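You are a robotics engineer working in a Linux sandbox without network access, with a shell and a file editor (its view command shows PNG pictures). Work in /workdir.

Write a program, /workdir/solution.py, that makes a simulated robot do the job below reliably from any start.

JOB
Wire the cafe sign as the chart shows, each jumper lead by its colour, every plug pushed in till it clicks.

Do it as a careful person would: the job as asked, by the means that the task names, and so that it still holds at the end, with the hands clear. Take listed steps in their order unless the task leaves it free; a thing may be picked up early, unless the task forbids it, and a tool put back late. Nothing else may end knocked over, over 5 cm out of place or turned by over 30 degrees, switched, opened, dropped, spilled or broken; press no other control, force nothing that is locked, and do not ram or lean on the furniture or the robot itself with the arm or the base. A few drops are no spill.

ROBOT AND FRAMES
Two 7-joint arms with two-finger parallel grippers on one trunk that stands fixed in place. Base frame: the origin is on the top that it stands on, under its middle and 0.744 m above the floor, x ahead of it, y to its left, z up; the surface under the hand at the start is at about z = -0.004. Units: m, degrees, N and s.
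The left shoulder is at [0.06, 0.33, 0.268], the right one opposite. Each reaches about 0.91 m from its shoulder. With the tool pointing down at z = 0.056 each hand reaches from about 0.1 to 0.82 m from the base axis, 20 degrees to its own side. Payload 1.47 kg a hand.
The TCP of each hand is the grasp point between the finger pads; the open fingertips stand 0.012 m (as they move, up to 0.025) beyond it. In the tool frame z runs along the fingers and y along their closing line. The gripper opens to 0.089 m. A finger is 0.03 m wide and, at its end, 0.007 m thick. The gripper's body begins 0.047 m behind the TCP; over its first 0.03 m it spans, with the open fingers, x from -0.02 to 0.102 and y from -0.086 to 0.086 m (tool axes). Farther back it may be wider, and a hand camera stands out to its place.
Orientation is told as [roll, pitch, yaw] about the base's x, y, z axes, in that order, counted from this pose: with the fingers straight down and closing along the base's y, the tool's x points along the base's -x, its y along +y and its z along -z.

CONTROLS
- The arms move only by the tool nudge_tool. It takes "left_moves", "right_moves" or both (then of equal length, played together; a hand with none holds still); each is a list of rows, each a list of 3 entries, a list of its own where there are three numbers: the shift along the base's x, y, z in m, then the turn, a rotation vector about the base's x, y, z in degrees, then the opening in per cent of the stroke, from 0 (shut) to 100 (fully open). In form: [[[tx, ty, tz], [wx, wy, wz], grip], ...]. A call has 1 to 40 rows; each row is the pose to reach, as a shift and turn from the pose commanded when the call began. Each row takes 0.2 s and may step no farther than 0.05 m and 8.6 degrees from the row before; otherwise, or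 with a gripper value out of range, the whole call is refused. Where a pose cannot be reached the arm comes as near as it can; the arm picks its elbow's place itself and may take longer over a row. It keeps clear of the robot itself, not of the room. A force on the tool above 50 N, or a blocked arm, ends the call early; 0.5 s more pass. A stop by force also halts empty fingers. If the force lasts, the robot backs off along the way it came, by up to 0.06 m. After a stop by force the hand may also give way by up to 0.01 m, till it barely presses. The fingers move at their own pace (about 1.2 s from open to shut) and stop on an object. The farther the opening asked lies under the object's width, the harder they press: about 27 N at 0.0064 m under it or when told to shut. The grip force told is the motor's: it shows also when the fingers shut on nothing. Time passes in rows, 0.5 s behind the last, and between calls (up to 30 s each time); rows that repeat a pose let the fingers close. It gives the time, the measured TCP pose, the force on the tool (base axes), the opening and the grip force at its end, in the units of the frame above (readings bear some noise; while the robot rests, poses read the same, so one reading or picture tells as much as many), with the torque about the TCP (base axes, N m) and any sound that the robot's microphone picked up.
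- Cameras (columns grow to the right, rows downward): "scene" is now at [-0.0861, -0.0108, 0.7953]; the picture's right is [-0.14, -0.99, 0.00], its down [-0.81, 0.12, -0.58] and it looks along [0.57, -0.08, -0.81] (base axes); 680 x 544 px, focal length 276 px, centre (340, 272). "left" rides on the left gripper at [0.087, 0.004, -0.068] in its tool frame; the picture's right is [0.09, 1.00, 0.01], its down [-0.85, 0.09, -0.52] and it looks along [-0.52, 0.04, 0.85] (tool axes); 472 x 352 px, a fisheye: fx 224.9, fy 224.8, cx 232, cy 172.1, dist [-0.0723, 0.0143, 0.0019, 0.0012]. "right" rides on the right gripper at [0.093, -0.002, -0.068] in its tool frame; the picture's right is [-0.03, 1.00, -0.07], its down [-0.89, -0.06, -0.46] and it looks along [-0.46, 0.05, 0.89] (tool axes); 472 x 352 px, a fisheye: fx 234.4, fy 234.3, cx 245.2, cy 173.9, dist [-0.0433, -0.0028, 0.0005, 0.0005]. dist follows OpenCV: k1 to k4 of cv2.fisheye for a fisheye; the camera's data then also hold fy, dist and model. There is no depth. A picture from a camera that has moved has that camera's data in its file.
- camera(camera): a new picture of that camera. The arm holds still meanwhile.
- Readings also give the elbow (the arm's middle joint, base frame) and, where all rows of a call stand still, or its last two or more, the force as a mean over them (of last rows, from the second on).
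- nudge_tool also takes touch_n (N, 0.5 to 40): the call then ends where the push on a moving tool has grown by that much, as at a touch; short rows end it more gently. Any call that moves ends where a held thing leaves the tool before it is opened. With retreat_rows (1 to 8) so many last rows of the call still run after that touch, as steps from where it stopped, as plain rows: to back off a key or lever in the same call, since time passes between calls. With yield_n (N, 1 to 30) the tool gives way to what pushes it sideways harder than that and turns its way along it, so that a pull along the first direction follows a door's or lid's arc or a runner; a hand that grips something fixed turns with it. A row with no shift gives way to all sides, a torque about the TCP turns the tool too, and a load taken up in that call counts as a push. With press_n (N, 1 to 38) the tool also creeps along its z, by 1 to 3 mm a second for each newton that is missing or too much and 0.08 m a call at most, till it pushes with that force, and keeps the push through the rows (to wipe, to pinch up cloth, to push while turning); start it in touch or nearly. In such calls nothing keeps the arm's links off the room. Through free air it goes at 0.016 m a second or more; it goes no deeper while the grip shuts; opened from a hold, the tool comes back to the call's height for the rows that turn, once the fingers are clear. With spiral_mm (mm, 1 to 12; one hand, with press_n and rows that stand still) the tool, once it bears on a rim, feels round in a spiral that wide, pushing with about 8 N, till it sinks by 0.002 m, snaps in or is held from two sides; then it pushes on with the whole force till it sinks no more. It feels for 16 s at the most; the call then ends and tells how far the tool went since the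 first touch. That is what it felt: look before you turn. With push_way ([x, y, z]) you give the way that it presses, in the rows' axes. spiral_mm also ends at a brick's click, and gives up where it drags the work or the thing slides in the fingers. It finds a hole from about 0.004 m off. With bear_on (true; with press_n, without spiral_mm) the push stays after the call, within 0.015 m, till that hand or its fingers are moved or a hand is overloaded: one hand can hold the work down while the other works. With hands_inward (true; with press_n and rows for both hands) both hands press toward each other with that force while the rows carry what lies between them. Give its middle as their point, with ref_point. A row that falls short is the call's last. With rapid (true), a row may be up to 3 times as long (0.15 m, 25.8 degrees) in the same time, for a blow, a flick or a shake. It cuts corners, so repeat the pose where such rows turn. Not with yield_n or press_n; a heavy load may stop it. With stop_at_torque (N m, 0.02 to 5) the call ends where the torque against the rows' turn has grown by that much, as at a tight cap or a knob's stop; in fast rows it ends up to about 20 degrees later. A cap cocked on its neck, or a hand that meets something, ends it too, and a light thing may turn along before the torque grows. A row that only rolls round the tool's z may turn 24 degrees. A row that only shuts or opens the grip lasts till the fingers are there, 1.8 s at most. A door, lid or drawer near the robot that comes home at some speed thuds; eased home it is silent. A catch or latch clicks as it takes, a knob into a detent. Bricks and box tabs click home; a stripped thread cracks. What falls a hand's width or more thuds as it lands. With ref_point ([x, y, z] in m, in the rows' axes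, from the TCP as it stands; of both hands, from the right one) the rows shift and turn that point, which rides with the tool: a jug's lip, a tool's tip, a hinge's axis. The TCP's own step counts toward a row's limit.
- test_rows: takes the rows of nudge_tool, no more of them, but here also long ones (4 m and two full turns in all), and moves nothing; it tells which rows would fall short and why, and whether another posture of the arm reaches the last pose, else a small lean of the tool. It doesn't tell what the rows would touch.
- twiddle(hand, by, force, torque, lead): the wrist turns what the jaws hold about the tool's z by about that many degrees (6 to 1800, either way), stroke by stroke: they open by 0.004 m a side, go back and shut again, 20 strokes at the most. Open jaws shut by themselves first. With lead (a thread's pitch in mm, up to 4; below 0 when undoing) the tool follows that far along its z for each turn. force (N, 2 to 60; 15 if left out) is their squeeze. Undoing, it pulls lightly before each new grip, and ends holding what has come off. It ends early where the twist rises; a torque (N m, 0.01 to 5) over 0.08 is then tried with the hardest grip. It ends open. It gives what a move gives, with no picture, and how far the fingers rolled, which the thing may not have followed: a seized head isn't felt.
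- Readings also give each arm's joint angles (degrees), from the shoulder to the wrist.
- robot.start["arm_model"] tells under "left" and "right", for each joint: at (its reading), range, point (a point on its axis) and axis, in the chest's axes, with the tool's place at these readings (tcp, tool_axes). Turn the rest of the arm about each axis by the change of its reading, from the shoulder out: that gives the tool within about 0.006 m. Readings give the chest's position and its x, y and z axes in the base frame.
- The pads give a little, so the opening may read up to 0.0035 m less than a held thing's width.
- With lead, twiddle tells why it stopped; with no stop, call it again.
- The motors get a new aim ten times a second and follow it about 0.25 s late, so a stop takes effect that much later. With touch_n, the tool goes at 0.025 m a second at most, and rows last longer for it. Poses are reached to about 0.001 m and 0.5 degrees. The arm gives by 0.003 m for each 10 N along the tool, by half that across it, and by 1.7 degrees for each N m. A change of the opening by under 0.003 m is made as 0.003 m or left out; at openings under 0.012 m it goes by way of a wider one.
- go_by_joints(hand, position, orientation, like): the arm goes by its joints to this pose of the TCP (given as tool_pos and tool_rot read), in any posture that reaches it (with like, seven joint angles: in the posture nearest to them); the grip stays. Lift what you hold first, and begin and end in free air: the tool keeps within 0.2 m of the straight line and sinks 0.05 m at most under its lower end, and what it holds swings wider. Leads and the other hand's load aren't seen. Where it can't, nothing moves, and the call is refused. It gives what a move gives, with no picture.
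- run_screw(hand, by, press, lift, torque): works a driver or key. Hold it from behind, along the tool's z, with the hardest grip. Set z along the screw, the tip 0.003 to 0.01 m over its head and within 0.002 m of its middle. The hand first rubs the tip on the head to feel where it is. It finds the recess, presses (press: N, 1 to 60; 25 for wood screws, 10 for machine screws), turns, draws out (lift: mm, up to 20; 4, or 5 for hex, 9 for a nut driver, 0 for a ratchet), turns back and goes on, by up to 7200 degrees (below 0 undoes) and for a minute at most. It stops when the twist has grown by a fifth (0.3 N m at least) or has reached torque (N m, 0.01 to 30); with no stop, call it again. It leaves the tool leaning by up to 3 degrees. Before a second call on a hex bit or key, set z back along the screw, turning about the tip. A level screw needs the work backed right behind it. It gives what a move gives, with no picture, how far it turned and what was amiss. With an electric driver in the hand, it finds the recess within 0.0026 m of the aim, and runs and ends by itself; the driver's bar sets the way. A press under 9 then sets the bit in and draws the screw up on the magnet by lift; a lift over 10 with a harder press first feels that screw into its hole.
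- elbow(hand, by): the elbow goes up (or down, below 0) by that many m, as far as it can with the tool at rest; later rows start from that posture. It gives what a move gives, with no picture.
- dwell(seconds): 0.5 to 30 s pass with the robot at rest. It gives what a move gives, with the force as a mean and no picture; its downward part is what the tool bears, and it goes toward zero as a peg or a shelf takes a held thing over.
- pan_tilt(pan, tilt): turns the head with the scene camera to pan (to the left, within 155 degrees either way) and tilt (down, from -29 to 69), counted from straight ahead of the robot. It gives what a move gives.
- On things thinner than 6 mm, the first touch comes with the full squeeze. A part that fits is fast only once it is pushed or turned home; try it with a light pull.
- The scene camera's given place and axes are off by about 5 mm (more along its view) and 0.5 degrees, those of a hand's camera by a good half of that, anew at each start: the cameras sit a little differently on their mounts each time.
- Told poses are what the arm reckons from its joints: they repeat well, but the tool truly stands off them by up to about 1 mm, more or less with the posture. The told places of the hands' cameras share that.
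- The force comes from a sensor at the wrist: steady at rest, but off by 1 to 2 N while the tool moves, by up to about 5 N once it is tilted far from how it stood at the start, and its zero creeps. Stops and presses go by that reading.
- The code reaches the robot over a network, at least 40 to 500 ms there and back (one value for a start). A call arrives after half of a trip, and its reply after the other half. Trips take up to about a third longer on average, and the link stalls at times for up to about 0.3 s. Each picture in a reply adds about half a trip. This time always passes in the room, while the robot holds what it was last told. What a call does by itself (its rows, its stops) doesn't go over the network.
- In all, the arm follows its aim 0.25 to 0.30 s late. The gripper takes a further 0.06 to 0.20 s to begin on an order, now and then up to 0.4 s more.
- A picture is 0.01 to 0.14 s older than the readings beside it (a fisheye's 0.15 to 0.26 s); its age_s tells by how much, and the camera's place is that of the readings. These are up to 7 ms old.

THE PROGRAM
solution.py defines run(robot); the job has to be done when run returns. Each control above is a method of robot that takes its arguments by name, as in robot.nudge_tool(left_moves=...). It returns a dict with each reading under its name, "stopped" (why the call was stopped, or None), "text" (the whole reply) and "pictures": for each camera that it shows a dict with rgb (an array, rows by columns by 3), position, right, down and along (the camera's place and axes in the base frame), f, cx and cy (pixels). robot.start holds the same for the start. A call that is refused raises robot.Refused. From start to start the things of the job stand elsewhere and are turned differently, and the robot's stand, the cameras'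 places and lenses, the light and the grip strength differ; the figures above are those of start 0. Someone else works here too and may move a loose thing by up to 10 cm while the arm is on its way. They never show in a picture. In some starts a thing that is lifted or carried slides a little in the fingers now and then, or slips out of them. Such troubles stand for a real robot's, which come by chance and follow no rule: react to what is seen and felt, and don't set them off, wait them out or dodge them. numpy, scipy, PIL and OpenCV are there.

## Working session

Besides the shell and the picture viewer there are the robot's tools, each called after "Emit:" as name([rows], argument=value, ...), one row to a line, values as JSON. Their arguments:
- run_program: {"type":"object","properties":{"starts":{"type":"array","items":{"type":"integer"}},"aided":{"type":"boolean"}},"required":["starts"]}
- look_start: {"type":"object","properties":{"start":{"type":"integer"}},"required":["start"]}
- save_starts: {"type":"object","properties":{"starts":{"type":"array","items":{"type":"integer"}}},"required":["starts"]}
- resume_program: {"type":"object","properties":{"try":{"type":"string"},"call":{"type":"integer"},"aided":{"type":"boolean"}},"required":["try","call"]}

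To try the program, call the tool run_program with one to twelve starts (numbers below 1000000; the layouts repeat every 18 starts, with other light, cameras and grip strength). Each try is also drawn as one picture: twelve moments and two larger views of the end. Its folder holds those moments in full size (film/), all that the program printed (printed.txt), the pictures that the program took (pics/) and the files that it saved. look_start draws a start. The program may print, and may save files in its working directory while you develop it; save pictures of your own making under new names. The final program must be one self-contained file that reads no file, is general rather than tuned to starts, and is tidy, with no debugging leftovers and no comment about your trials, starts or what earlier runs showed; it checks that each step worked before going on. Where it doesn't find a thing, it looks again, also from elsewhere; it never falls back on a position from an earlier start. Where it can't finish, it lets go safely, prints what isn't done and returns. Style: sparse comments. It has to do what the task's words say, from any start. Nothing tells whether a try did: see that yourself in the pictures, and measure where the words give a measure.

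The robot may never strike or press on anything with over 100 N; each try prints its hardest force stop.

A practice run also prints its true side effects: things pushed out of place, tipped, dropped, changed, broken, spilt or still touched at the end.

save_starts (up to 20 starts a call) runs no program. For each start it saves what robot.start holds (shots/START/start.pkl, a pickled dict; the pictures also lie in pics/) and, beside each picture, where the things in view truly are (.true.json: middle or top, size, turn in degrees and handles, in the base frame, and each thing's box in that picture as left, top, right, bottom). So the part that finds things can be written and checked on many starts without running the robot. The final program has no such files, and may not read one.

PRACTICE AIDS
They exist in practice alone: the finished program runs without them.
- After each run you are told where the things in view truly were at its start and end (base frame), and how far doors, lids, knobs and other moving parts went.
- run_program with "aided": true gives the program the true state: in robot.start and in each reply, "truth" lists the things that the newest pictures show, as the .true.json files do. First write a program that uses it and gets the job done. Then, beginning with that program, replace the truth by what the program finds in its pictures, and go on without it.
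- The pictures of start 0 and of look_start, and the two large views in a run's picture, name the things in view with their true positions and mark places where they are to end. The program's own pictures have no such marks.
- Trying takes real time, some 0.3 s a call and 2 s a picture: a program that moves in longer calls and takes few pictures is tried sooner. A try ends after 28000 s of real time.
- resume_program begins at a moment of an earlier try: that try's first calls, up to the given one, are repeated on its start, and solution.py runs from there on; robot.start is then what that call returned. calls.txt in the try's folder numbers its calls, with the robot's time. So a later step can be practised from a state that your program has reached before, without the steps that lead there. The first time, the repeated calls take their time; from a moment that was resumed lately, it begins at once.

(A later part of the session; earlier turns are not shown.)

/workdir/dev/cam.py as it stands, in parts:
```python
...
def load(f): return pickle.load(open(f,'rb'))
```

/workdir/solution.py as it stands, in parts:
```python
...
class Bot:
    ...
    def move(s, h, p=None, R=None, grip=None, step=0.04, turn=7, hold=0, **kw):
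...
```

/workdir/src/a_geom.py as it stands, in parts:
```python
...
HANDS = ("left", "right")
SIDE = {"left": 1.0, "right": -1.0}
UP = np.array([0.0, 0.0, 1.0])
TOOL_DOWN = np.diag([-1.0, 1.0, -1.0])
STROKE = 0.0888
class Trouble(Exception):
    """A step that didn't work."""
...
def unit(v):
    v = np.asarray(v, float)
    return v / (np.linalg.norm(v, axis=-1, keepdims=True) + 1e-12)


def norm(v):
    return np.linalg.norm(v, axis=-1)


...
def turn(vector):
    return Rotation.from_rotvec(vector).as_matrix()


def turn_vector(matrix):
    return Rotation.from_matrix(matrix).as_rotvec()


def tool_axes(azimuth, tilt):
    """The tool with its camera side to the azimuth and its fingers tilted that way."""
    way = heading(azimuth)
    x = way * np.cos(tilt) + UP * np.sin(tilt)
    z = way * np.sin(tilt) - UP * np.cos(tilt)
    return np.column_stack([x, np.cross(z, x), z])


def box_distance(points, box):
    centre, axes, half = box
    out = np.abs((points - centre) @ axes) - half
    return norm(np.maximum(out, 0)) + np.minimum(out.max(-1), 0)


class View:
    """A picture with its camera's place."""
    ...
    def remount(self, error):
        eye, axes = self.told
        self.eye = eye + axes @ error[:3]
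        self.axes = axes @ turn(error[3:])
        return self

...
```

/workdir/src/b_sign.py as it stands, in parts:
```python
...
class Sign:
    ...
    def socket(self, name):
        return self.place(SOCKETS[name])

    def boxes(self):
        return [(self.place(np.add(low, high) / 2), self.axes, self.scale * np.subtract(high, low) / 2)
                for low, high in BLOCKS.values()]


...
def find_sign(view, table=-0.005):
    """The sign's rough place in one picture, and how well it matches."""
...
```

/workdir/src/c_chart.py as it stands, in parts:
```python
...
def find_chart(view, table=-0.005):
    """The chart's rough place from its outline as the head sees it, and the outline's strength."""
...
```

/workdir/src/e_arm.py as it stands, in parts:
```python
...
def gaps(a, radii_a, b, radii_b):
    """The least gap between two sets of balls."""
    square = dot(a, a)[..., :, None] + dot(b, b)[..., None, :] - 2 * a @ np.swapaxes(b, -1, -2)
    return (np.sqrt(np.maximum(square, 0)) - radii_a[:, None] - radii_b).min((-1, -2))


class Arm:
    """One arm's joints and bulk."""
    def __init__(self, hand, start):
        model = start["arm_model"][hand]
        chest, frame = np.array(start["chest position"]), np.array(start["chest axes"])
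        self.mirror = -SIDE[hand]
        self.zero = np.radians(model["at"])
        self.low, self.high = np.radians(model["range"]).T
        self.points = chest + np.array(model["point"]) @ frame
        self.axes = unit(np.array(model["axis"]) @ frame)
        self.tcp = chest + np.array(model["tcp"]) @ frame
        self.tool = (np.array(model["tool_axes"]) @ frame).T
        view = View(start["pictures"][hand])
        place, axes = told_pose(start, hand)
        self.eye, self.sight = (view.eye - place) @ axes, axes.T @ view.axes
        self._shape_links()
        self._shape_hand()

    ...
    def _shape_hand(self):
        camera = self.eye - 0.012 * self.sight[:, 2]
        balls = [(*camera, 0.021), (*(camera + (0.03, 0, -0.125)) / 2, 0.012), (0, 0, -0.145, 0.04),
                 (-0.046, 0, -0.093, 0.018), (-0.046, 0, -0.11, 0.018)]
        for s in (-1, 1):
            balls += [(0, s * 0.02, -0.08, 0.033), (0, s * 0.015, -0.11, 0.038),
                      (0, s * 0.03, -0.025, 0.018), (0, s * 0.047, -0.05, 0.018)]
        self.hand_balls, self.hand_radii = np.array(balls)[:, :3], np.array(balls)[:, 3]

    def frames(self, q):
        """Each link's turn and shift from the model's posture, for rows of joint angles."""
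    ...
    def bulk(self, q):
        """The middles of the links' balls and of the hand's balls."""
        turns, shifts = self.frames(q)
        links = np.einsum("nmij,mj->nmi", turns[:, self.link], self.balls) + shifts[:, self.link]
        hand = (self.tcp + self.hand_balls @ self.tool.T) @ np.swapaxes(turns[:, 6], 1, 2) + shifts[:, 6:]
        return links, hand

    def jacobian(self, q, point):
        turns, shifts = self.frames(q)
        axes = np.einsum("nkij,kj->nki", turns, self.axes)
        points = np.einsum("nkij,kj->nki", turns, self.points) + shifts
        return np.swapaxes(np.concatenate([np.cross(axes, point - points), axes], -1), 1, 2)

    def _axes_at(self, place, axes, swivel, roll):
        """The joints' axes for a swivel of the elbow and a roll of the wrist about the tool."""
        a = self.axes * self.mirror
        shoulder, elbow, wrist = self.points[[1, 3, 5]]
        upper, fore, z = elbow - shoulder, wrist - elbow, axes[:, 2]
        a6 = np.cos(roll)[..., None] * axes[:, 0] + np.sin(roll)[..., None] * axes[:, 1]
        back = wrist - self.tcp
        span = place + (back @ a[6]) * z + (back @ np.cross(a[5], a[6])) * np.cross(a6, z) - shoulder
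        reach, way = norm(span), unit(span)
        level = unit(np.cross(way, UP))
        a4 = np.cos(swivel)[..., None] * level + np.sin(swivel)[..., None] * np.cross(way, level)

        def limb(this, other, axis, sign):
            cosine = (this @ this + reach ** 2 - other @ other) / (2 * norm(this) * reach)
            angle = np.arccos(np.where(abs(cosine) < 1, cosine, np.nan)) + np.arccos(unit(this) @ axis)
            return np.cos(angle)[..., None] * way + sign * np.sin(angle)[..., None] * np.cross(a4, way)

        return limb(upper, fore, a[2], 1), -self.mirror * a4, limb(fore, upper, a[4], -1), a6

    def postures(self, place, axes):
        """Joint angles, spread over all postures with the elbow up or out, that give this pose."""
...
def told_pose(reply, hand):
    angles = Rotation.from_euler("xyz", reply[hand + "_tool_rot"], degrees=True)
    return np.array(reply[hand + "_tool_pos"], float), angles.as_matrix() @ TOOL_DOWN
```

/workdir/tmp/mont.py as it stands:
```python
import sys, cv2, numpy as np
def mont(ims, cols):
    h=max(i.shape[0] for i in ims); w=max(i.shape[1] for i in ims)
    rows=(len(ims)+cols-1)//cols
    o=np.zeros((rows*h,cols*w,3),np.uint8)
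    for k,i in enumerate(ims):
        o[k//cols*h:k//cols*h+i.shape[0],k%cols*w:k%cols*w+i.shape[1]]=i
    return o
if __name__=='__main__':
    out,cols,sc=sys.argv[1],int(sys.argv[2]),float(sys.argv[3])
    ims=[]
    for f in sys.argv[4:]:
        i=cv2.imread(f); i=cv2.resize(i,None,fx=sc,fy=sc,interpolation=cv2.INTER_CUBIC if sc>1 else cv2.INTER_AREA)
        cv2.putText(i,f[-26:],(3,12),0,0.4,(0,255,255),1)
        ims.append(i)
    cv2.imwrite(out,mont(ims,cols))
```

```bash
cd /workdir && python3 - <<'E'
s=open('src/e_arm.py').read()
s=s.replace("""                 (-0.046, 0, -0.093, 0.018), (-0.046, 0, -0.11, 0.018)]""","""                 (-0.046, 0, -0.093, 0.018), (-0.046, 0, -0.11, 0.018), (0, 0, -0.005, 0.016)]""")
s=s.replace('''    def _axes_at(self''','''    def follow(self, q, poses):
        """The joint angles that the least motion from each row of q gives along these poses."""
        trail = []
        for place, axes in poses:
            for _ in range(2):
                here, frame = self.pose(q)
                miss = np.hstack([place - here, turn_vector(axes @ np.swapaxes(frame, 1, 2))])
                j = self.jacobian(q)
                across = np.swapaxes(j, 1, 2)
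                q = q + (across @ np.linalg.solve(j @ across + 1e-5 * np.eye(6), miss[..., None]))[..., 0]
            trail.append(q)
        return np.array(trail)

    def agility(self, q):
        """How far rows of joint angles are from a posture in which the tool loses a way to move."""
        j = self.jacobian(q) * np.repeat([1, 0.3], 3)[:, None]
        return np.sqrt(np.abs(np.linalg.eigvalsh(j @ np.swapaxes(j, 1, 2))[:, 0]))

    def viewpoint(self, target, distance, axes):
        """The tool's pose from which its camera sees the target clear of the fingers."""
        return target - axes @ (self.eye + distance * unit([-0.26, 0, 0.97])), axes

    def _axes_at(self''')
s=s.replace('''    def jacobian(self, q, point):
        turns, shifts = self.frames(q)
''','''    def jacobian(self, q):
        turns, shifts = self.frames(q)
        point = turns[:, 6:] @ self.tcp + shifts[:, 6:]
''')
open('src/e_arm.py','w').write(s)
E
cat > src/f_rig.py <<'E'


def between(poses, stride=0.03, swing=0.12):
    """The way through these poses in short steps, without the first."""
    steps = []
    for (p, a), (q, b) in zip(poses, poses[1:]):
        w = turn_vector(b @ a.T)
        n = int(max(1, np.ceil(norm(q - p) / stride), np.ceil(norm(w) / swing)))
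        steps += [(p + (q - p) * k / n, turn(w * k / n) @ a) for k in range(1, n + 1)]
    return steps


def shortfall(value, enough):
    return np.maximum(1 - value / enough, 0) ** 2


class Rig:
    """The robot, and its ways around what stands near it."""

    def __init__(self, robot):
        self.robot, self.state = robot, dict(robot.start)
        self.arms = {hand: Arm(hand, robot.start) for hand in HANDS}
        self.opening = {hand: self.state[hand + "_opening"] for hand in HANDS}
        self.mount = {camera: np.zeros(6) for camera in (*HANDS, "scene")}
        self.table, self.tall, self.low = 0.0, [], []
        self.parked = {hand: self.joints(hand) for hand in HANDS}

    def furnish(self, sign, chart, plugged=()):
        square = np.eye(3)
        self.table = sign.origin[2]
        self.tall = chart.boxes() + [(np.array([-0.09, 0, 0.45]), square, np.array([0.07, 0.07, 0.45]))]
        self.low = sign.boxes() + [(sign.origin - 0.5 * UP, square, np.array([2, 2, 0.5]))]
        self.low += [(sign.socket(name), square, np.array([0.007, 0.007, 0.038])) for name in plugged]

    def call(self, control, **arguments):
        reply = getattr(self.robot, control)(**arguments)
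        self.state.update(reply)
        return reply

    def pose(self, hand):
        return told_pose(self.state, hand)

    def joints(self, hand):
        return np.radians(self.state[hand + "_joint angles"])

    def force(self, hand):
        return np.array(self.state[hand + "_contact_force"], float)

    def look(self, camera):
        return View(self.call("camera", camera=camera)["pictures"][camera]).remount(self.mount[camera])

    def clearance(self, hand, q, other_q):
        """The room to spare around an arm, for rows of joint angles."""
        arm, other = self.arms[hand], self.arms[OTHER[hand]]
        balls, radii = np.hstack(arm.bulk(q)), np.concatenate([arm.radii, arm.hand_radii])
        link = np.concatenate([arm.link, [6] * len(arm.hand_radii)])
        room = [(box_distance(balls, box) - radii - 0.03).min(1) for box in self.tall]
        room += [(box_distance(balls, box) - radii - np.where(link < 6, 0.03, 0.003)).min(1) for box in self.low]
        room.append(gaps(balls, radii, np.hstack(other.bulk(other_q)), radii) - 0.04)
        for near, far in ((link <= 1, link >= 4), (link == 2, link >= 5)):
            room.append(gaps(balls[:, near], radii[near], balls[:, far], radii[far]) - 0.015)
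        room.append(gaps(balls[:, link == 3], radii[link == 3], balls[:, link == 6], radii[link == 6]))
        return np.min(room, 0)

    def strain(self, hand, q):
        """How awkward rows of joint angles are to work in, with the other arm parked."""
        arm = self.arms[hand]
        room, agility = self.clearance(hand, q, self.parked[OTHER[hand]]), arm.agility(q)
        spare = np.minimum(q - arm.low, arm.high - q).min(1)
        cost = 3 * shortfall(room, 0.015) + 6 * shortfall(agility, 0.12) + 2 * shortfall(spare, 0.4)
        return np.where((room > 0) & (agility > 0.035) & (spare > 0.1), cost, np.inf)

    def entry(self, hand, poses):
        """The cost of working along these poses, and the posture at the first to do it from."""
        arm = self.arms[hand]
        q = arm.postures(*poses[-1])
        cost = self.strain(hand, q) if len(q) else np.zeros(0)
        q, cost = q[np.isfinite(cost)], cost[np.isfinite(cost)]
        if not len(q):
            return np.inf, None
        if len(poses) > 1:
            some = slice(None, None, 1 + len(q) // 24)
            trail = arm.follow(q[some], between(poses[::-1], 0.04, 0.16))
            strains = self.strain(hand, trail.reshape(-1, 7)).reshape(len(trail), -1)
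            q, cost = trail[-1], cost[some] + strains.max(0) / 2
        cost = cost + 0.08 * norm(q - self.joints(hand))
        return cost.min(), q[cost.argmin()]

    def _open_way(self, hand, corners, height, lean):
        q = np.vstack([np.linspace(a, b, int(np.abs(b - a).max() / 0.06) + 2) for a, b in zip(corners, corners[1:])])
        place, axes = self.arms[hand].pose(q)
        if place[:, 2].min() < min(height, place[[0, -1], 2].min() - 0.01):
            return False
        if axes[:, 2, 2].max() > max(-np.cos(lean), axes[[0, -1], 2, 2].max() + 0.05):
            return False
        room = self.clearance(hand, q, self.joints(OTHER[hand]))
        return room.min() > min(0.01, room[[0, -1]].min() - 0.003)

    def route(self, hand, goal, height, lean):
        """Postures on a free way to the goal, with the tool above a height and leaning little."""
        arm, here = self.arms[hand], self.joints(hand)
        if self._open_way(hand, [here, goal], height, lean):
            return [here, goal]
        middle = arm.pose([here, goal])[0].mean(0) * (1, 1, 0)
        places = [middle + (height + 0.05) * UP, middle + (height + 0.14) * UP, np.array([0.42, SIDE[hand] * 0.3, 0.38])]
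        vias = np.vstack([arm.postures(place, tool_axes(azimuth, 0))[::3]
                          for place in places for azimuth in np.radians(range(0, 360, 45))])
        for via in vias[np.argsort(norm(vias - here) + norm(vias - goal))]:
            if self._open_way(hand, [here, via, goal], height, lean):
                return [here, via, goal]
        raise Trouble(f"the {hand} arm finds no free way")

    def travel(self, hand, goal, height=0.2, lean=1.5):
        corners = self.route(hand, goal, self.table + height, lean)
        for a, b in zip(corners, corners[1:]):
            for q in np.linspace(a, b, int(np.ceil(np.abs(b - a).max() / 0.7 - 0.02)) + 1)[1:]:
                (place,), (axes,) = self.arms[hand].pose(q)
                angles = Rotation.from_matrix(axes @ TOOL_DOWN).as_euler("xyz", degrees=True)
                try:
                    reply = self.call("go_by_joints", hand=hand, position=place.tolist(),
                                      orientation=angles.tolist(), like=np.degrees(q).tolist())
                except self.robot.Refused as refusal:
                    raise Trouble(f"the {hand} arm can't go on: {refusal}") from None
                if reply["stopped"]:
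                    raise Trouble(f"the {hand} arm was stopped: {reply['stopped']}")

    def nudge(self, hand, steps, **options):
        """Moves the tool through poses that lie a row apart."""
        place, axes = self.pose(hand)
        grip = float(np.clip(100 * self.opening[hand] / STROKE, 0, 100))
        rows = [[(p - place).tolist(), np.degrees(turn_vector(a @ axes.T)).tolist(), grip] for p, a in steps]
        return self.call("nudge_tool", **{hand + "_moves": rows}, **options)

    def shift(self, hand, by, stride=0.03, rest=0, **options):
        place, axes = self.pose(hand)
        steps = between([(place, axes), (place + by, axes)], stride)
        return self.nudge(hand, steps + steps[-1:] * rest, **options)

    def glide(self, hand, poses, stride=0.03):
        """Moves the tool through free air along straight lines."""
        steps = between([self.pose(hand), *poses], stride)
        for first in range(0, len(steps), 40):
            part = steps[first:first + 40]
            reply = self.nudge(hand, part)
            if reply["stopped"] or norm(self.pose(hand)[0] - part[-1][0]) > 0.012:
                raise Trouble(f"the {hand} hand fell short: {reply['stopped']}")

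    def grip(self, hand, opening):
        self.opening[hand] = opening
        self.nudge(hand, [self.pose(hand)] * 3)
        return self.state[hand + "_opening"]

    def choose_parking(self):
        for hand in HANDS:
            place = np.array([0.33, SIDE[hand] * 0.56, 0.36])
            ways = [self.entry(hand, [(place, tool_axes(azimuth, 0))]) for azimuth in np.radians(range(0, 360, 30))]
            self.parked[hand] = min((way for way in ways if way[1] is not None), key=lambda way: way[0] + abs(way[1][6]))[1]

    def take_turn(self, hand, posture):
        """Gets the other arm out of the way and this one to the posture."""
        self.travel(OTHER[hand], self.parked[OTHER[hand]])
        self.travel(hand, posture)

    def look_at(self, hand, target, distance, attitudes):
        """A picture of the target, taken in the easiest of these attitudes of the tool."""
        ways = [self.entry(hand, [self.arms[hand].viewpoint(target, distance, tool_axes(*np.radians(attitude)))])
                for attitude in attitudes]
        cost, posture = min(ways, key=lambda way: way[0])
        if not np.isfinite(cost):
            raise Trouble(f"the {hand} camera can't get there")
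        self.take_turn(hand, posture)
        self.call("dwell", seconds=0.5)
        return self.look(hand)
E
sed -i 's/^SIDE = .*/&\nOTHER = {"left": "right", "right": "left"}/' src/a_geom.py
cat > dev/hooks.py <<'E'


import pickle as _pickle, time as _time, traceback as _tb
class _Spy:
    def __init__(s, robot):
        s._r = robot; s.start = robot.start; s.Refused = robot.Refused; s.n = 0; s.log = []; s.truth = {}
        s.out = open('trace.txt', 'w')
        s._note('start', {}, robot.start)
    def _note(s, name, kw, r):
        s.log.append((s.n, name, kw, {k: v for k, v in r.items() if k not in ('pictures', 'text')}))
        if r.get('truth') and name in ('camera', 'start'): s.last_truth = r['truth']
        known = ('left_', 'right_', 'chest', 'head', 'pictures', 'text', 'truth', 'arm_model')
        odd = {k: v for k, v in r.items() if not k.startswith(known) and k != 't' and v is not None}
        h = kw.get('hand') or kw.get('camera') or ('left' if 'left_moves' in kw else 'right' if 'right_moves' in kw else None)
        line = f"{s.n} t={r.get('t')} {name} {h} " + str({k: v for k, v in kw.items() if k in ('touch_n', 'press_n', 'spiral_mm')} or '')
        if h in HANDS:
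            line += f" {r[h+'_tool_pos']} {r[h+'_tool_rot']} F{r[h+'_contact_force']} op {r[h+'_opening']} g{r[h+'_grasp_force']}"
            if name == 'go_by_joints': line += f" q{np.round(r[h+'_joint angles']).astype(int).tolist()} dq {np.abs(np.array(r[h+'_joint angles'])-kw['like']).max():.1f}"
        s.out.write(line + (f' {odd}' if odd else '') + '\n'); s.out.flush()
    def say(s, *a):
        s.out.write('# ' + ' '.join(str(np.round(x, 4).tolist()) if isinstance(x, (np.ndarray, float, np.floating)) else str(x) for x in a) + '\n'); s.out.flush()
    def __getattr__(s, name):
        def f(**kw):
            try: r = getattr(s._r, name)(**kw)
            except s._r.Refused as e:
                s.n += 1; s.log.append((s.n, name, kw, str(e))); s.say(s.n, 'REFUSED', name, e); raise
            s.n += 1; s._note(name, kw, r); return r
        return f
SPY = None
def say(*a): SPY.say(*a)
_run = run
def run(robot):
    global SPY
    SPY = _Spy(robot); t = _time.process_time()
    try: _run(SPY)
    except Exception: say(_tb.format_exc()); print(_tb.format_exc())
    finally:
        say('cpu', _time.process_time() - t); _pickle.dump(SPY.log, open('log.pkl', 'wb'))
E
cat > dev/e5.py <<'E'

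def run(robot):
    rig = Rig(robot)
    scene = View(robot.start["pictures"]["scene"])
    sign, _ = find_sign(scene); chart, _ = find_chart(scene)
    rig.furnish(sign, chart); rig.choose_parking()
    for hand in HANDS:
        rig.grip(hand, 0.027); rig.travel(hand, rig.parked[hand])
    rig.look('scene')
    yaw = np.degrees(sign.yaw)
    for hand in HANDS:
        s = SIDE[hand]
        for az, tilt in ((180, 0), (90 * s, -20), (0, 20), (-90 * s, 40)):
            rig.look_at(hand, sign.place((0.02, 0, 0.04)), 0.27, [(yaw + az + d, tilt) for d in (-20, 0, 20)])
        rig.look_at(hand, chart.place(0.08 * s, 0.15), 0.26, [(np.degrees(chart.yaw) + d, t) for d in (-15, 0, 15) for t in (-30, -38)])
        rig.look_at(hand, sign.place((-0.02, s * 0.36, 0)), 0.32, [(a, 15) for a in (-90, 90)])
E
cat > build.sh <<'E'
#!/bin/bash
# usage: build.sh [extra dev files...]
cd /workdir; cat src/*.py "$@" > solution.py; python3 -m py_compile solution.py && wc -l solution.py
E
chmod +x build.sh; ./build.sh dev/e5.py dev/hooks.py
cat > dev/fake.py <<'E'
import pickle, numpy as np
class Fake:
    """kinematic stand-in for planning tests"""
    class Refused(Exception): pass
    def __init__(s, G, n):
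        s.G = G; s.start = pickle.load(open(f'/workdir/shots/{n}/start.pkl', 'rb')); s.st = dict(s.start)
        s.arms = {h: G['Arm'](h, s.start) for h in ('left', 'right')}; s.calls = 0
    def setq(s, h, q):
        (p,), (R,) = s.arms[h].pose(q)
        s.st[h+'_tool_pos'] = p.tolist(); s.st[h+'_tool_rot'] = s.G['Rotation'].from_matrix(R @ s.G['TOOL_DOWN']).as_euler('xyz', degrees=True).tolist(); s.st[h+'_joint angles'] = np.degrees(q).tolist()
    def go_by_joints(s, hand, position, orientation, like):
        s.calls += 1; s.setq(hand, np.radians(like)); return dict(s.st)
    def nudge_tool(s, **kw):
        s.calls += 1
        for h in ('left', 'right'):
            if h+'_moves' in kw:
                p, R = s.G['told_pose'](s.st, h)
                poses = [(p+r[0], s.G['turn'](np.radians(r[1])) @ R) for r in kw[h+'_moves']]
                s.setq(h, s.arms[h].follow(np.radians(s.st[h+'_joint angles'])[None], poses)[-1, 0])
        return dict(s.st)
    def dwell(s, **kw): return dict(s.st)
    def camera(s, **kw): return dict(s.st)
E
python3 - <<'E'
import sys,time; sys.path.insert(0,'/workdir/dev')
from fake import Fake
import glob
G={}; exec(''.join(open(f).read() for f in sorted(glob.glob('/workdir/src/*.py'))+['/workdir/dev/e5.py']),G)
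for n in range(18):
    f=Fake(G,n); t=time.time()
    try: G['run'](f); print(n,f.calls,round(time.time()-t,1))
    except G['Trouble'] as e: print(n,f.calls,e)
E
```

```text
630 solution.pyTraceback (most recent call last):
  File "<stdin>", line 7, in <module>
  File "<string>", line 582, in run
  File "<string>", line 560, in choose_parking
ValueError: min() iterable argument is empty
```

```bash
cd /workdir && cat > dev/ld.py <<'E'
import sys,glob,pickle,time,json; sys.path[:0]=['/workdir/dev','/workdir/tmp']
exec(''.join(open(f).read() for f in sorted(glob.glob('/workdir/src/*.py'))))
from fake import Fake
from mont import mont
np.set_printoptions(precision=4,suppress=True,linewidth=200)
def pic(f):
    f=f.rsplit('.',1)[0] if f.endswith(('.png','.json')) else f
    p=json.load(open(f+'.json')); p['rgb']=cv2.imread(f+'.png')[...,::-1]; return p
def say(*a): print('#',*a)
E
cat runs/004_start0/pics/004_right.json; echo; python3 - <<'E'
exec(open('/workdir/dev/ld.py').read())
f=Fake(globals(),0); rig=Rig(f)
for h in HANDS:
    arm=rig.arms[h]
    for q in [rig.joints(h)[None], np.radians([[91,-66,-112,151,17,-30,-93]])]:
        balls, radii = np.hstack(arm.bulk(q)), np.concatenate([arm.radii, arm.hand_radii])
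        link = np.concatenate([arm.link, [6] * len(arm.hand_radii)])
        print([(a,b,gaps(balls[:,link==a],radii[link==a],balls[:,link==b],radii[link==b]).round(3)[0].item()) for a in range(4) for b in range(a+3,7)], arm.agility(q))
sc=View(f.start['pictures']['scene']); rig.furnish(find_sign(sc)[0],find_chart(sc)[0])
h='left';arm=rig.arms[h]
q=arm.postures(np.array([.33,.56,.36]),tool_axes(3,0)); print(len(q), rig.clearance(h,q,rig.parked['right']).round(3), arm.agility(q))
E
```

```text
{"position": [0.4802, -0.222, 0.2026], "right": [0.0418, 0.9967, 0.0698], "down": [0.9529, -0.0608, 0.2972], "along": [0.3006, 0.0541, -0.9523], "f": 234.4, "cx": 245.2, "cy": 173.9, "fy": 234.3, "dist": [-0.0433, -0.0028, 0.0005, 0.0005], "model": "fisheye", "age_s": 0.196}
[(0, 3, 0.193), (0, 4, 0.351), (0, 5, 0.426), (0, 6, 0.363), (1, 4, 0.272), (1, 5, 0.36), (1, 6, 0.323), (2, 5, 0.254), (2, 6, 0.297), (3, 6, 0.17)] [0.1047]
[(0, 3, 0.157), (0, 4, 0.137), (0, 5, 0.162), (0, 6, 0.283), (1, 4, 0.116), (1, 5, 0.184), (1, 6, 0.311), (2, 5, 0.217), (2, 6, 0.335), (3, 6, 0.147)] [0.1039]
[(0, 3, 0.193), (0, 4, 0.273), (0, 5, 0.307), (0, 6, 0.198), (1, 4, 0.211), (1, 5, 0.279), (1, 6, 0.205), (2, 5, 0.256), (2, 6, 0.239), (3, 6, 0.158)] [0.1292]
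[(0, 3, 0.157), (0, 4, 0.137), (0, 5, 0.162), (0, 6, 0.283), (1, 4, 0.116), (1, 5, 0.184), (1, 6, 0.311), (2, 5, 0.217), (2, 6, 0.335), (3, 6, 0.147)] [0.1039]
79 [-0.017 -0.017 -0.017 -0.017 -0.017 -0.017 -0.017 -0.017 -0.017 -0.017 -0.017 -0.017 -0.017 -0.017 -0.017 -0.017 -0.017 -0.017 -0.017 -0.017 -0.017 -0.017 -0.017 -0.017 -0.017 -0.018 -0.017 -0.017
 -0.017 -0.017 -0.017 -0.017 -0.017 -0.017 -0.017 -0.017 -0.017 -0.017 -0.017 -0.017 -0.017 -0.017 -0.017 -0.017 -0.017 -0.017 -0.017 -0.017 -0.017 -0.017 -0.017 -0.017 -0.017 -0.017 -0.023 -0.049
 -0.017 -0.017 -0.017 -0.017 -0.017 -0.017 -0.017 -0.017 -0.017 -0.017 -0.017 -0.017 -0.017 -0.017 -0.017 -0.017 -0.017 -0.017 -0.017 -0.023 -0.035 -0.048 -0.049] [0.1495 0.13   0.1222 0.0698 0.0578 0.1224 0.131  0.1356 0.062  0.1281 0.0601 0.1213 0.1239 0.1329 0.1431 0.1518 0.1545 0.1514 0.1281 0.1236 0.1211 0.0632 0.1221 0.0573 0.1268 0.1329 0.1358 0.1329
 0.0573 0.1268 0.0632 0.1221 0.1212 0.1236 0.1281 0.1333 0.1386 0.1434 0.1477 0.1514 0.1545 0.1495 0.13   0.1222 0.0698 0.0578 0.1224 0.131  0.062  0.1281 0.0602 0.1213 0.1239 0.1329 0.1431 0.1518
 0.1544 0.1513 0.1281 0.1236 0.1212 0.0632 0.1221 0.0573 0.1329 0.1329 0.0573 0.1268 0.0632 0.1221 0.1212 0.1236 0.1281 0.1333 0.1386 0.1434 0.1477 0.1514 0.1545]
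```

```bash
cd /workdir && python3 - <<'E'
s=open('src/f_rig.py').read()
s=s.replace("""        room = [(box_distance(balls, box) - radii - 0.03).min(1) for box in self.tall]
        room += [(box_distance(balls, box) - radii - np.where(link < 6, 0.03, 0.003)).min(1) for box in self.low]
""","""        room = [(box_distance(balls, box) - radii - margin)[:, link > 0].min(1)
                for boxes, margin in ((self.tall, 0.03), (self.low, np.where(link < 6, 0.03, 0.003))) for box in boxes]
""")
open('src/f_rig.py','w').write(s)
E
./build.sh dev/e5.py dev/hooks.py; python3 - <<'E'
exec(open('/workdir/dev/ld.py').read()); exec(open('/workdir/dev/e5.py').read())
for n in range(18):
    f=Fake(globals(),n); t=time.time()
    try: run(f); print(n,f.calls,round(time.time()-t,1))
    except Trouble as e: print(n,f.calls,e)
E
```

```text
630 solution.py
0 1 the left arm finds no free way
1 55 3.2
2 54 3.5
3 56 3.2
4 54 2.9
5 52 2.9
6 54 2.6
7 54 2.7
8 56 2.8
9 53 2.9
10 55 2.8
11 1 the left arm finds no free way
12 56 2.8
13 53 2.7
14 1 the left arm finds no free way
15 1 the left arm finds no free way
16 55 3.0
17 1 the left arm finds no free way
```

```bash
cd /workdir && python3 - <<'E'
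exec(open('/workdir/dev/ld.py').read())
for n in range(18):
    f=Fake(globals(),n); rig=Rig(f)
    sc=View(f.start['pictures']['scene']); rig.furnish(find_sign(sc)[0],find_chart(sc)[0]); rig.choose_parking()
    print(n,[ (f.start[h+'_tool_pos'],np.degrees(rig.joints(h)).round(0), np.degrees(rig.parked[h]).round(0)) for h in HANDS], rig.clearance('left',rig.joints('left')[None],rig.joints('right')))
E
```

```text
0 [([0.4595, 0.0519, 0.3571], array([  26.,    2.,   10.,   93.,   -0.,   85., -145.]), array([-69., -26.,  22., 118.,   9.,  86.,  10.])), ([0.4108, -0.3411, 0.3097], array([  69.,  -46.,  -49.,  125.,  -33.,   89., -149.]), array([ 11., -32., -37., 117., -19.,  89.,   9.]))] [0.0328]
1 [([0.3849, 0.073, 0.3484], array([  37.,  -12.,    2.,  110.,    0.,   82., -142.]), array([-20., -25., -15., 118.,  -6.,  86.,  -4.])), ([0.4242, -0.2773, 0.2961], array([  83.,  -46.,  -53.,  125.,  -35.,   87., -139.]), array([ 14., -33., -39., 117., -20.,  90.,  10.]))] [0.0783]
2 [([0.3565, 0.1618, 0.3361], array([  63.,  -30.,  -25.,  124.,  -13.,   84., -138.]), array([ 11., -32., -37., 117., -19.,  89.,   9.])), ([0.3588, -0.1568, 0.352], array([  61.,  -29.,  -23.,  121.,  -11.,   86., -139.]), array([ -3., -28., -28., 118., -13.,  87.,   2.]))] [0.0774]
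3 [([0.4603, 0.0517, 0.2701], array([  25.,    2.,   10.,  108.,   -0.,   70., -145.]), array([-39., -24.,  -1., 118.,  -0.,  85., -10.])), ([0.4002, -0.3058, 0.3153], array([  78.,  -51.,  -48.,  125.,  -36.,   94., -140.]), array([ 14., -33., -39., 117., -20.,  90.,  10.]))] [0.0639]
4 [([0.3839, 0.0786, 0.3239], array([  48.,  -14.,   -9.,  115.,   -2.,   78., -140.]), array([ -9., -26., -24., 118., -10.,  86.,   0.])), ([0.4046, -0.225, 0.3118], array([  64.,  -31.,  -37.,  125.,  -18.,   81., -146.]), array([ 11., -32., -37., 117., -19.,  89.,   9.]))] [0.0939]
5 [([0.3904, 0.0344, 0.2861], array([  38.,   -7.,    4.,  115.,    0.,   72., -138.]), array([-20., -25., -15., 118.,  -6.,  86.,  -4.])), ([0.367, -0.2822, 0.3069], array([  60.,  -44.,  -36.,  133.,  -24.,   86., -145.]), array([ 31., -43., -47., 116., -30.,  95., -10.]))] [0.0833]
6 [([0.325, 0.2189, 0.3581], array([  49.,  -39.,  -17.,  128.,  -11.,   90., -144.]), array([ 31., -43., -47., 116., -30.,  95., -10.])), ([0.55, -0.3299, 0.2169], array([ 105.,  -39.,  -88.,  111.,  -41.,   75., -150.]), array([  77.,   37., -137.,  117.,   25.,   92.,   -6.]))] [0.0454]
7 [([0.3875, 0.0573, 0.3507], array([  35.,  -10.,    5.,  108.,    1.,   82., -141.]), array([-39., -24.,  -1., 118.,  -0.,  85., -10.])), ([0.4135, -0.3377, 0.2471], array([  70.,  -48.,  -55.,  134.,  -38.,   81., -147.]), array([  77.,   37., -137.,  117.,   25.,   92.,   -6.]))] [0.0657]
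8 [([0.4701, 0.1624, 0.2968], array([ 107.,  -30.,  -70.,  112.,  -28.,   81., -135.]), array([  77.,   37., -137.,  117.,   25.,   92.,   -6.])), ([0.5495, -0.3309, 0.2968], array([ 104.,  -36.,  -83.,  101.,  -36.,   85., -153.]), array([  77.,   37., -137.,  117.,   25.,   92.,   -6.]))] [0.1106]
9 [([0.3369, 0.1991, 0.3527], array([  54.,  -36.,  -20.,  126.,  -11.,   88., -142.]), array([ 31., -43., -47., 116., -30.,  95., -10.])), ([0.3722, -0.1224, 0.303], array([  55.,  -22.,  -18.,  125.,   -7.,   76., -140.]), array([ -9., -26., -24., 118., -10.,  86.,   0.]))] [0.0485]
10 [([0.3834, 0.0786, 0.3379], array([  44.,  -14.,   -5.,  113.,   -1.,   80., -141.]), array([ 11., -32., -37., 117., -19.,  89.,   9.])), ([0.4574, -0.2559, 0.2879], array([  89.,  -39.,  -61.,  120.,  -33.,   83., -140.]), array([  70.,   42., -134.,  116.,   29.,   95.,  -10.]))] [0.0701]
11 [([0.372, 0.1229, 0.3151], array([  43.,  -21.,   -8.,  123.,   -3.,   78., -144.]), array([-60., -25.,  15., 118.,   6.,  86.,  13.])), ([0.3902, -0.2474, 0.2744], array([  63.,  -36.,  -39.,  134.,  -22.,   77., -145.]), array([ 11., -32., -37., 117., -19.,  89.,   9.]))] [0.0401]
12 [([0.3794, 0.0968, 0.3491], array([  49.,  -16.,  -11.,  114.,   -3.,   82., -141.]), array([ 11., -32., -37., 117., -19.,  89.,   9.])), ([0.4094, -0.3329, 0.3322], array([  75.,  -50.,  -49.,  121.,  -35.,   95., -145.]), array([ 14., -33., -39., 117., -20.,  90.,  10.]))] [0.0693]
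13 [([0.3652, 0.1412, 0.3416], array([  44.,  -24.,  -10.,  121.,   -4.,   82., -144.]), array([ 14., -33., -39., 117., -20.,  90.,  10.])), ([0.3922, -0.2454, 0.3034], array([  63.,  -36.,  -37.,  129.,  -21.,   81., -145.]), array([ 11., -32., -37., 117., -19.,  89.,   9.]))] [0.0576]
14 [([0.5514, 0.0386, 0.2991], array([   5.,   22.,   33.,   81.,  -12.,   81., -142.]), array([-40., -24.,   0., 118.,  -0.,  85., -10.])), ([0.3312, -0.3813, 0.2986], array([  72.,  -74.,  -42.,  135.,  -43.,  108., -138.]), array([ 31., -43., -47., 116., -30.,  95., -10.]))] [0.014]
15 [([0.3904, 0.0324, 0.3127], array([  38.,   -7.,    4.,  110.,    0.,   76., -138.]), array([-60., -25.,  15., 118.,   6.,  86.,  13.])), ([0.3501, -0.3025, 0.3498], array([  60.,  -48.,  -33.,  127.,  -24.,   95., -146.]), array([ 32., -43., -47., 116., -30.,  96.,  -9.]))] [0.0507]
16 [([0.3884, 0.0482, 0.2854], array([  36.,   -9.,    4.,  117.,    1.,   72., -140.]), array([ -9., -26., -24., 118., -10.,  86.,   0.])), ([0.3613, -0.3934, 0.3335], array([  71.,  -64.,  -44.,  126.,  -40.,  106., -145.]), array([ 31., -43., -47., 116., -30.,  95., -10.]))] [0.0729]
17 [([0.5051, 0.0035, 0.2695], array([  17.,   16.,   22.,   91.,   -6.,   74., -140.]), array([-69., -26.,  22., 118.,   9.,  86.,  10.])), ([0.3307, -0.3243, 0.3531], array([  58.,  -53.,  -32.,  129.,  -25.,   98., -146.]), array([ 22., -37., -43., 117., -25.,  92., -15.]))] [0.0112]
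```

```bash
cd /workdir && python3 - <<'E'
exec(open('/workdir/dev/ld.py').read())
for n in range(18):
    f=Fake(globals(),n); rig=Rig(f)
    sc=View(f.start['pictures']['scene']); ch=find_chart(sc)[0]
    o=[]
    for h in HANDS:
        arm=rig.arms[h]; q=np.tile(rig.joints(h),(35,1)); q[:,0]=np.radians(np.arange(-170,171,10)); q[:,1]=0
        L,_=arm.bulk(q); g=(box_distance(L,ch.boxes()[0])-arm.radii)[:,arm.link==1].min(1)
        o.append(''.join('#' if x<0.0 else '+' if x<0.015 else '-' if x<0.03 else '.' if x<0.04 else ' ' for x in g))
    print('%2d'%n,'|'.join(o),'|',ch.origin,np.degrees(ch.yaw).round())
E
python3 tmp/mont.py tmp/a.png 3 0.8 shots/{0,14,17,8,6,11}/pics/000_scene.png
```

```text
 0            .-+++--                 |           --+++-.                  | [ 0.278  0.    -0.005] 1.0
 1                                    |        .--+++-.                    | [ 0.302 -0.028 -0.005] 4.0
 2        .-+#####+-.                 |                                    | [ 0.29   0.048 -0.005] 0.0
 3                                    |        .--+++--                    | [ 0.302 -0.028 -0.005] 3.0
 4          .----.                    |              ....                  | [ 0.282  0.004 -0.005] -12.0
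 5                                    |         -++#####+-.                | [ 0.282 -0.04  -0.005] -4.0
 6            .-+++++-.               |           .-----                   | [ 0.27   0.012 -0.005] 5.0
 7                                    |        .-+#####+--                 | [ 0.274 -0.04  -0.005] 0.0
 8            .-+++++-.               |            ..                      | [ 0.286  0.024 -0.005] 9.0
 9         .-+######+-.               |                                    | [ 0.302  0.068 -0.005] 10.0
10             .---.                  |          .-+++-.                   | [ 0.29  -0.008 -0.005] 2.0
11             .--++--.               |          .-+++-.                   | [ 0.27   0.004 -0.005] 8.0
12              ..-..                 |         --+###++-                  | [ 0.274 -0.02  -0.005] 3.0
13          --+###+--                 |             ..-..                  | [ 0.274  0.02  -0.005] -3.0
14                ..                  |        .-++##+--                   | [ 0.274 -0.02  -0.005] 7.0
15              ..--.                 |         .-+#####+--                | [ 0.258 -0.028 -0.005] 0.0
16              ...                   |         .-+#####+-.                | [ 0.278 -0.032 -0.005] -4.0
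17             --+++-.                |          .-++#++-.                 | [ 0.266 -0.004 -0.005] 2.0
```

View /workdir/tmp/a.png

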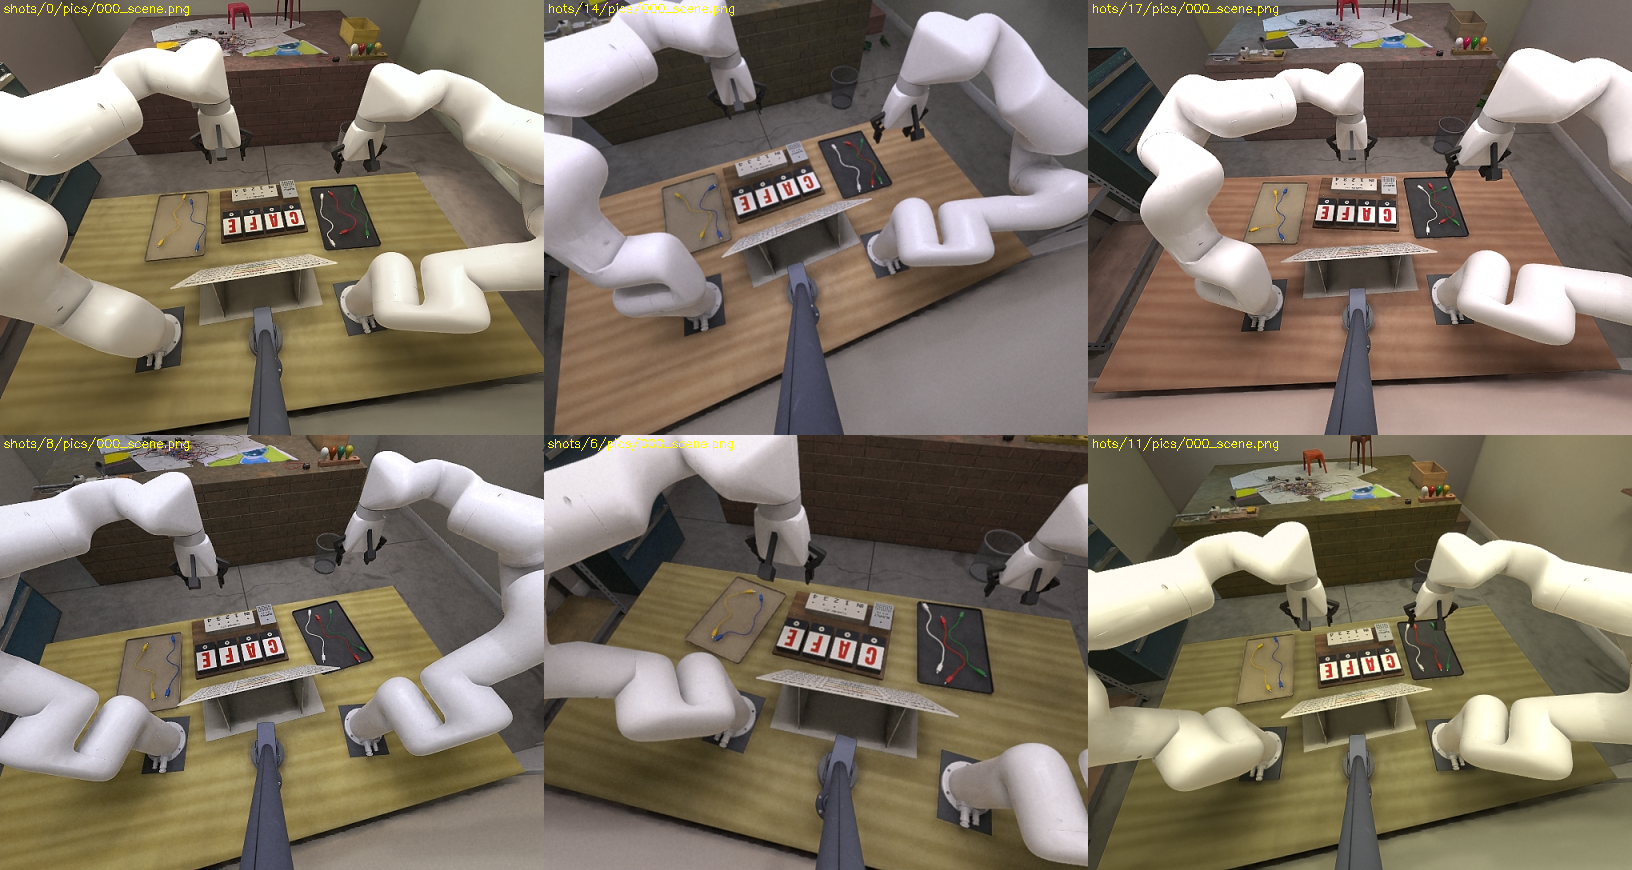

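```bash
cd /workdir && python3 - <<'E'
import re
s=open('src/f_rig.py').read()
i=s.index('    def choose_parking'); j=s.index('    def take_turn')
s=s[:i]+s[j:]
s=s.replace("        self.parked = {hand: self.joints(hand) for hand in HANDS}\n","")
s=s.replace("self.parked[OTHER[hand]]","PARKED")
s=s.replace("\n\ndef between","\n\nPARKED = np.radians([45, -25, -80, 115, -25, 80, -10])\n\n\ndef between",1)
open('src/f_rig.py','w').write(s)
s=open('src/e_arm.py').read()
s=s.replace("""        self.points = chest""","""        self.low[0] = 0  # beyond this the shoulder's housing swings in toward the chart
        self.points = chest""")
open('src/e_arm.py','w').write(s)
s=open('dev/e5.py').read()
s=s.replace("; rig.choose_parking()","").replace("rig.parked[hand]","PARKED")
open('dev/e5.py','w').write(s)
E
./build.sh dev/e5.py dev/hooks.py; python3 - <<'E'
exec(open('/workdir/dev/ld.py').read()); exec(open('/workdir/dev/e5.py').read())
for n in range(18):
    f=Fake(globals(),n); t=time.time()
    if n==0: print(f.arms['left'].pose(PARKED), f.arms['left'].bulk(PARKED)[0].max(1))
    try: run(f); print(n,f.calls,round(time.time()-t,1))
    except Trouble as e: print(n,f.calls,e)
E
```

```text
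627 solution.py
(array([[0.351 , 0.6398, 0.2398]]), array([[[ 0.9548,  0.2695, -0.1255],
        [ 0.2612, -0.9621, -0.0784],
        [-0.1419,  0.0421, -0.989 ]]])) [[0.3836 0.69   0.5805]]
0 52 3.6
1 52 2.7
2 52 2.6
3 53 2.7
4 53 2.8
5 52 2.7
6 52 2.7
7 51 2.8
8 53 3.1
9 52 3.0
10 53 2.8
11 52 2.7
12 53 3.0
13 52 3.0
14 53 2.9
15 51 2.4
16 55 3.0
17 50 3.0
```

```bash
cd /workdir && sed -i 's/\[45, -25, -80, 115, -25, 80, -10\]/[45, -28, -65, 112, -24, 84, -10]/' src/f_rig.py && ./build.sh dev/e5.py dev/hooks.py; python3 - <<'E'
exec(open('/workdir/dev/ld.py').read())
f=Fake(globals(),0);print(f.arms['left'].pose(PARKED), f.arms['left'].bulk(PARKED)[0].max(1))
E
```

```text
627 solution.py
(array([[0.4075, 0.5681, 0.3063]]), array([[[ 0.9976,  0.0592, -0.0357],
        [ 0.058 , -0.9977, -0.0345],
        [-0.0376,  0.0324, -0.9988]]])) [[0.4167 0.6271 0.5957]]
```

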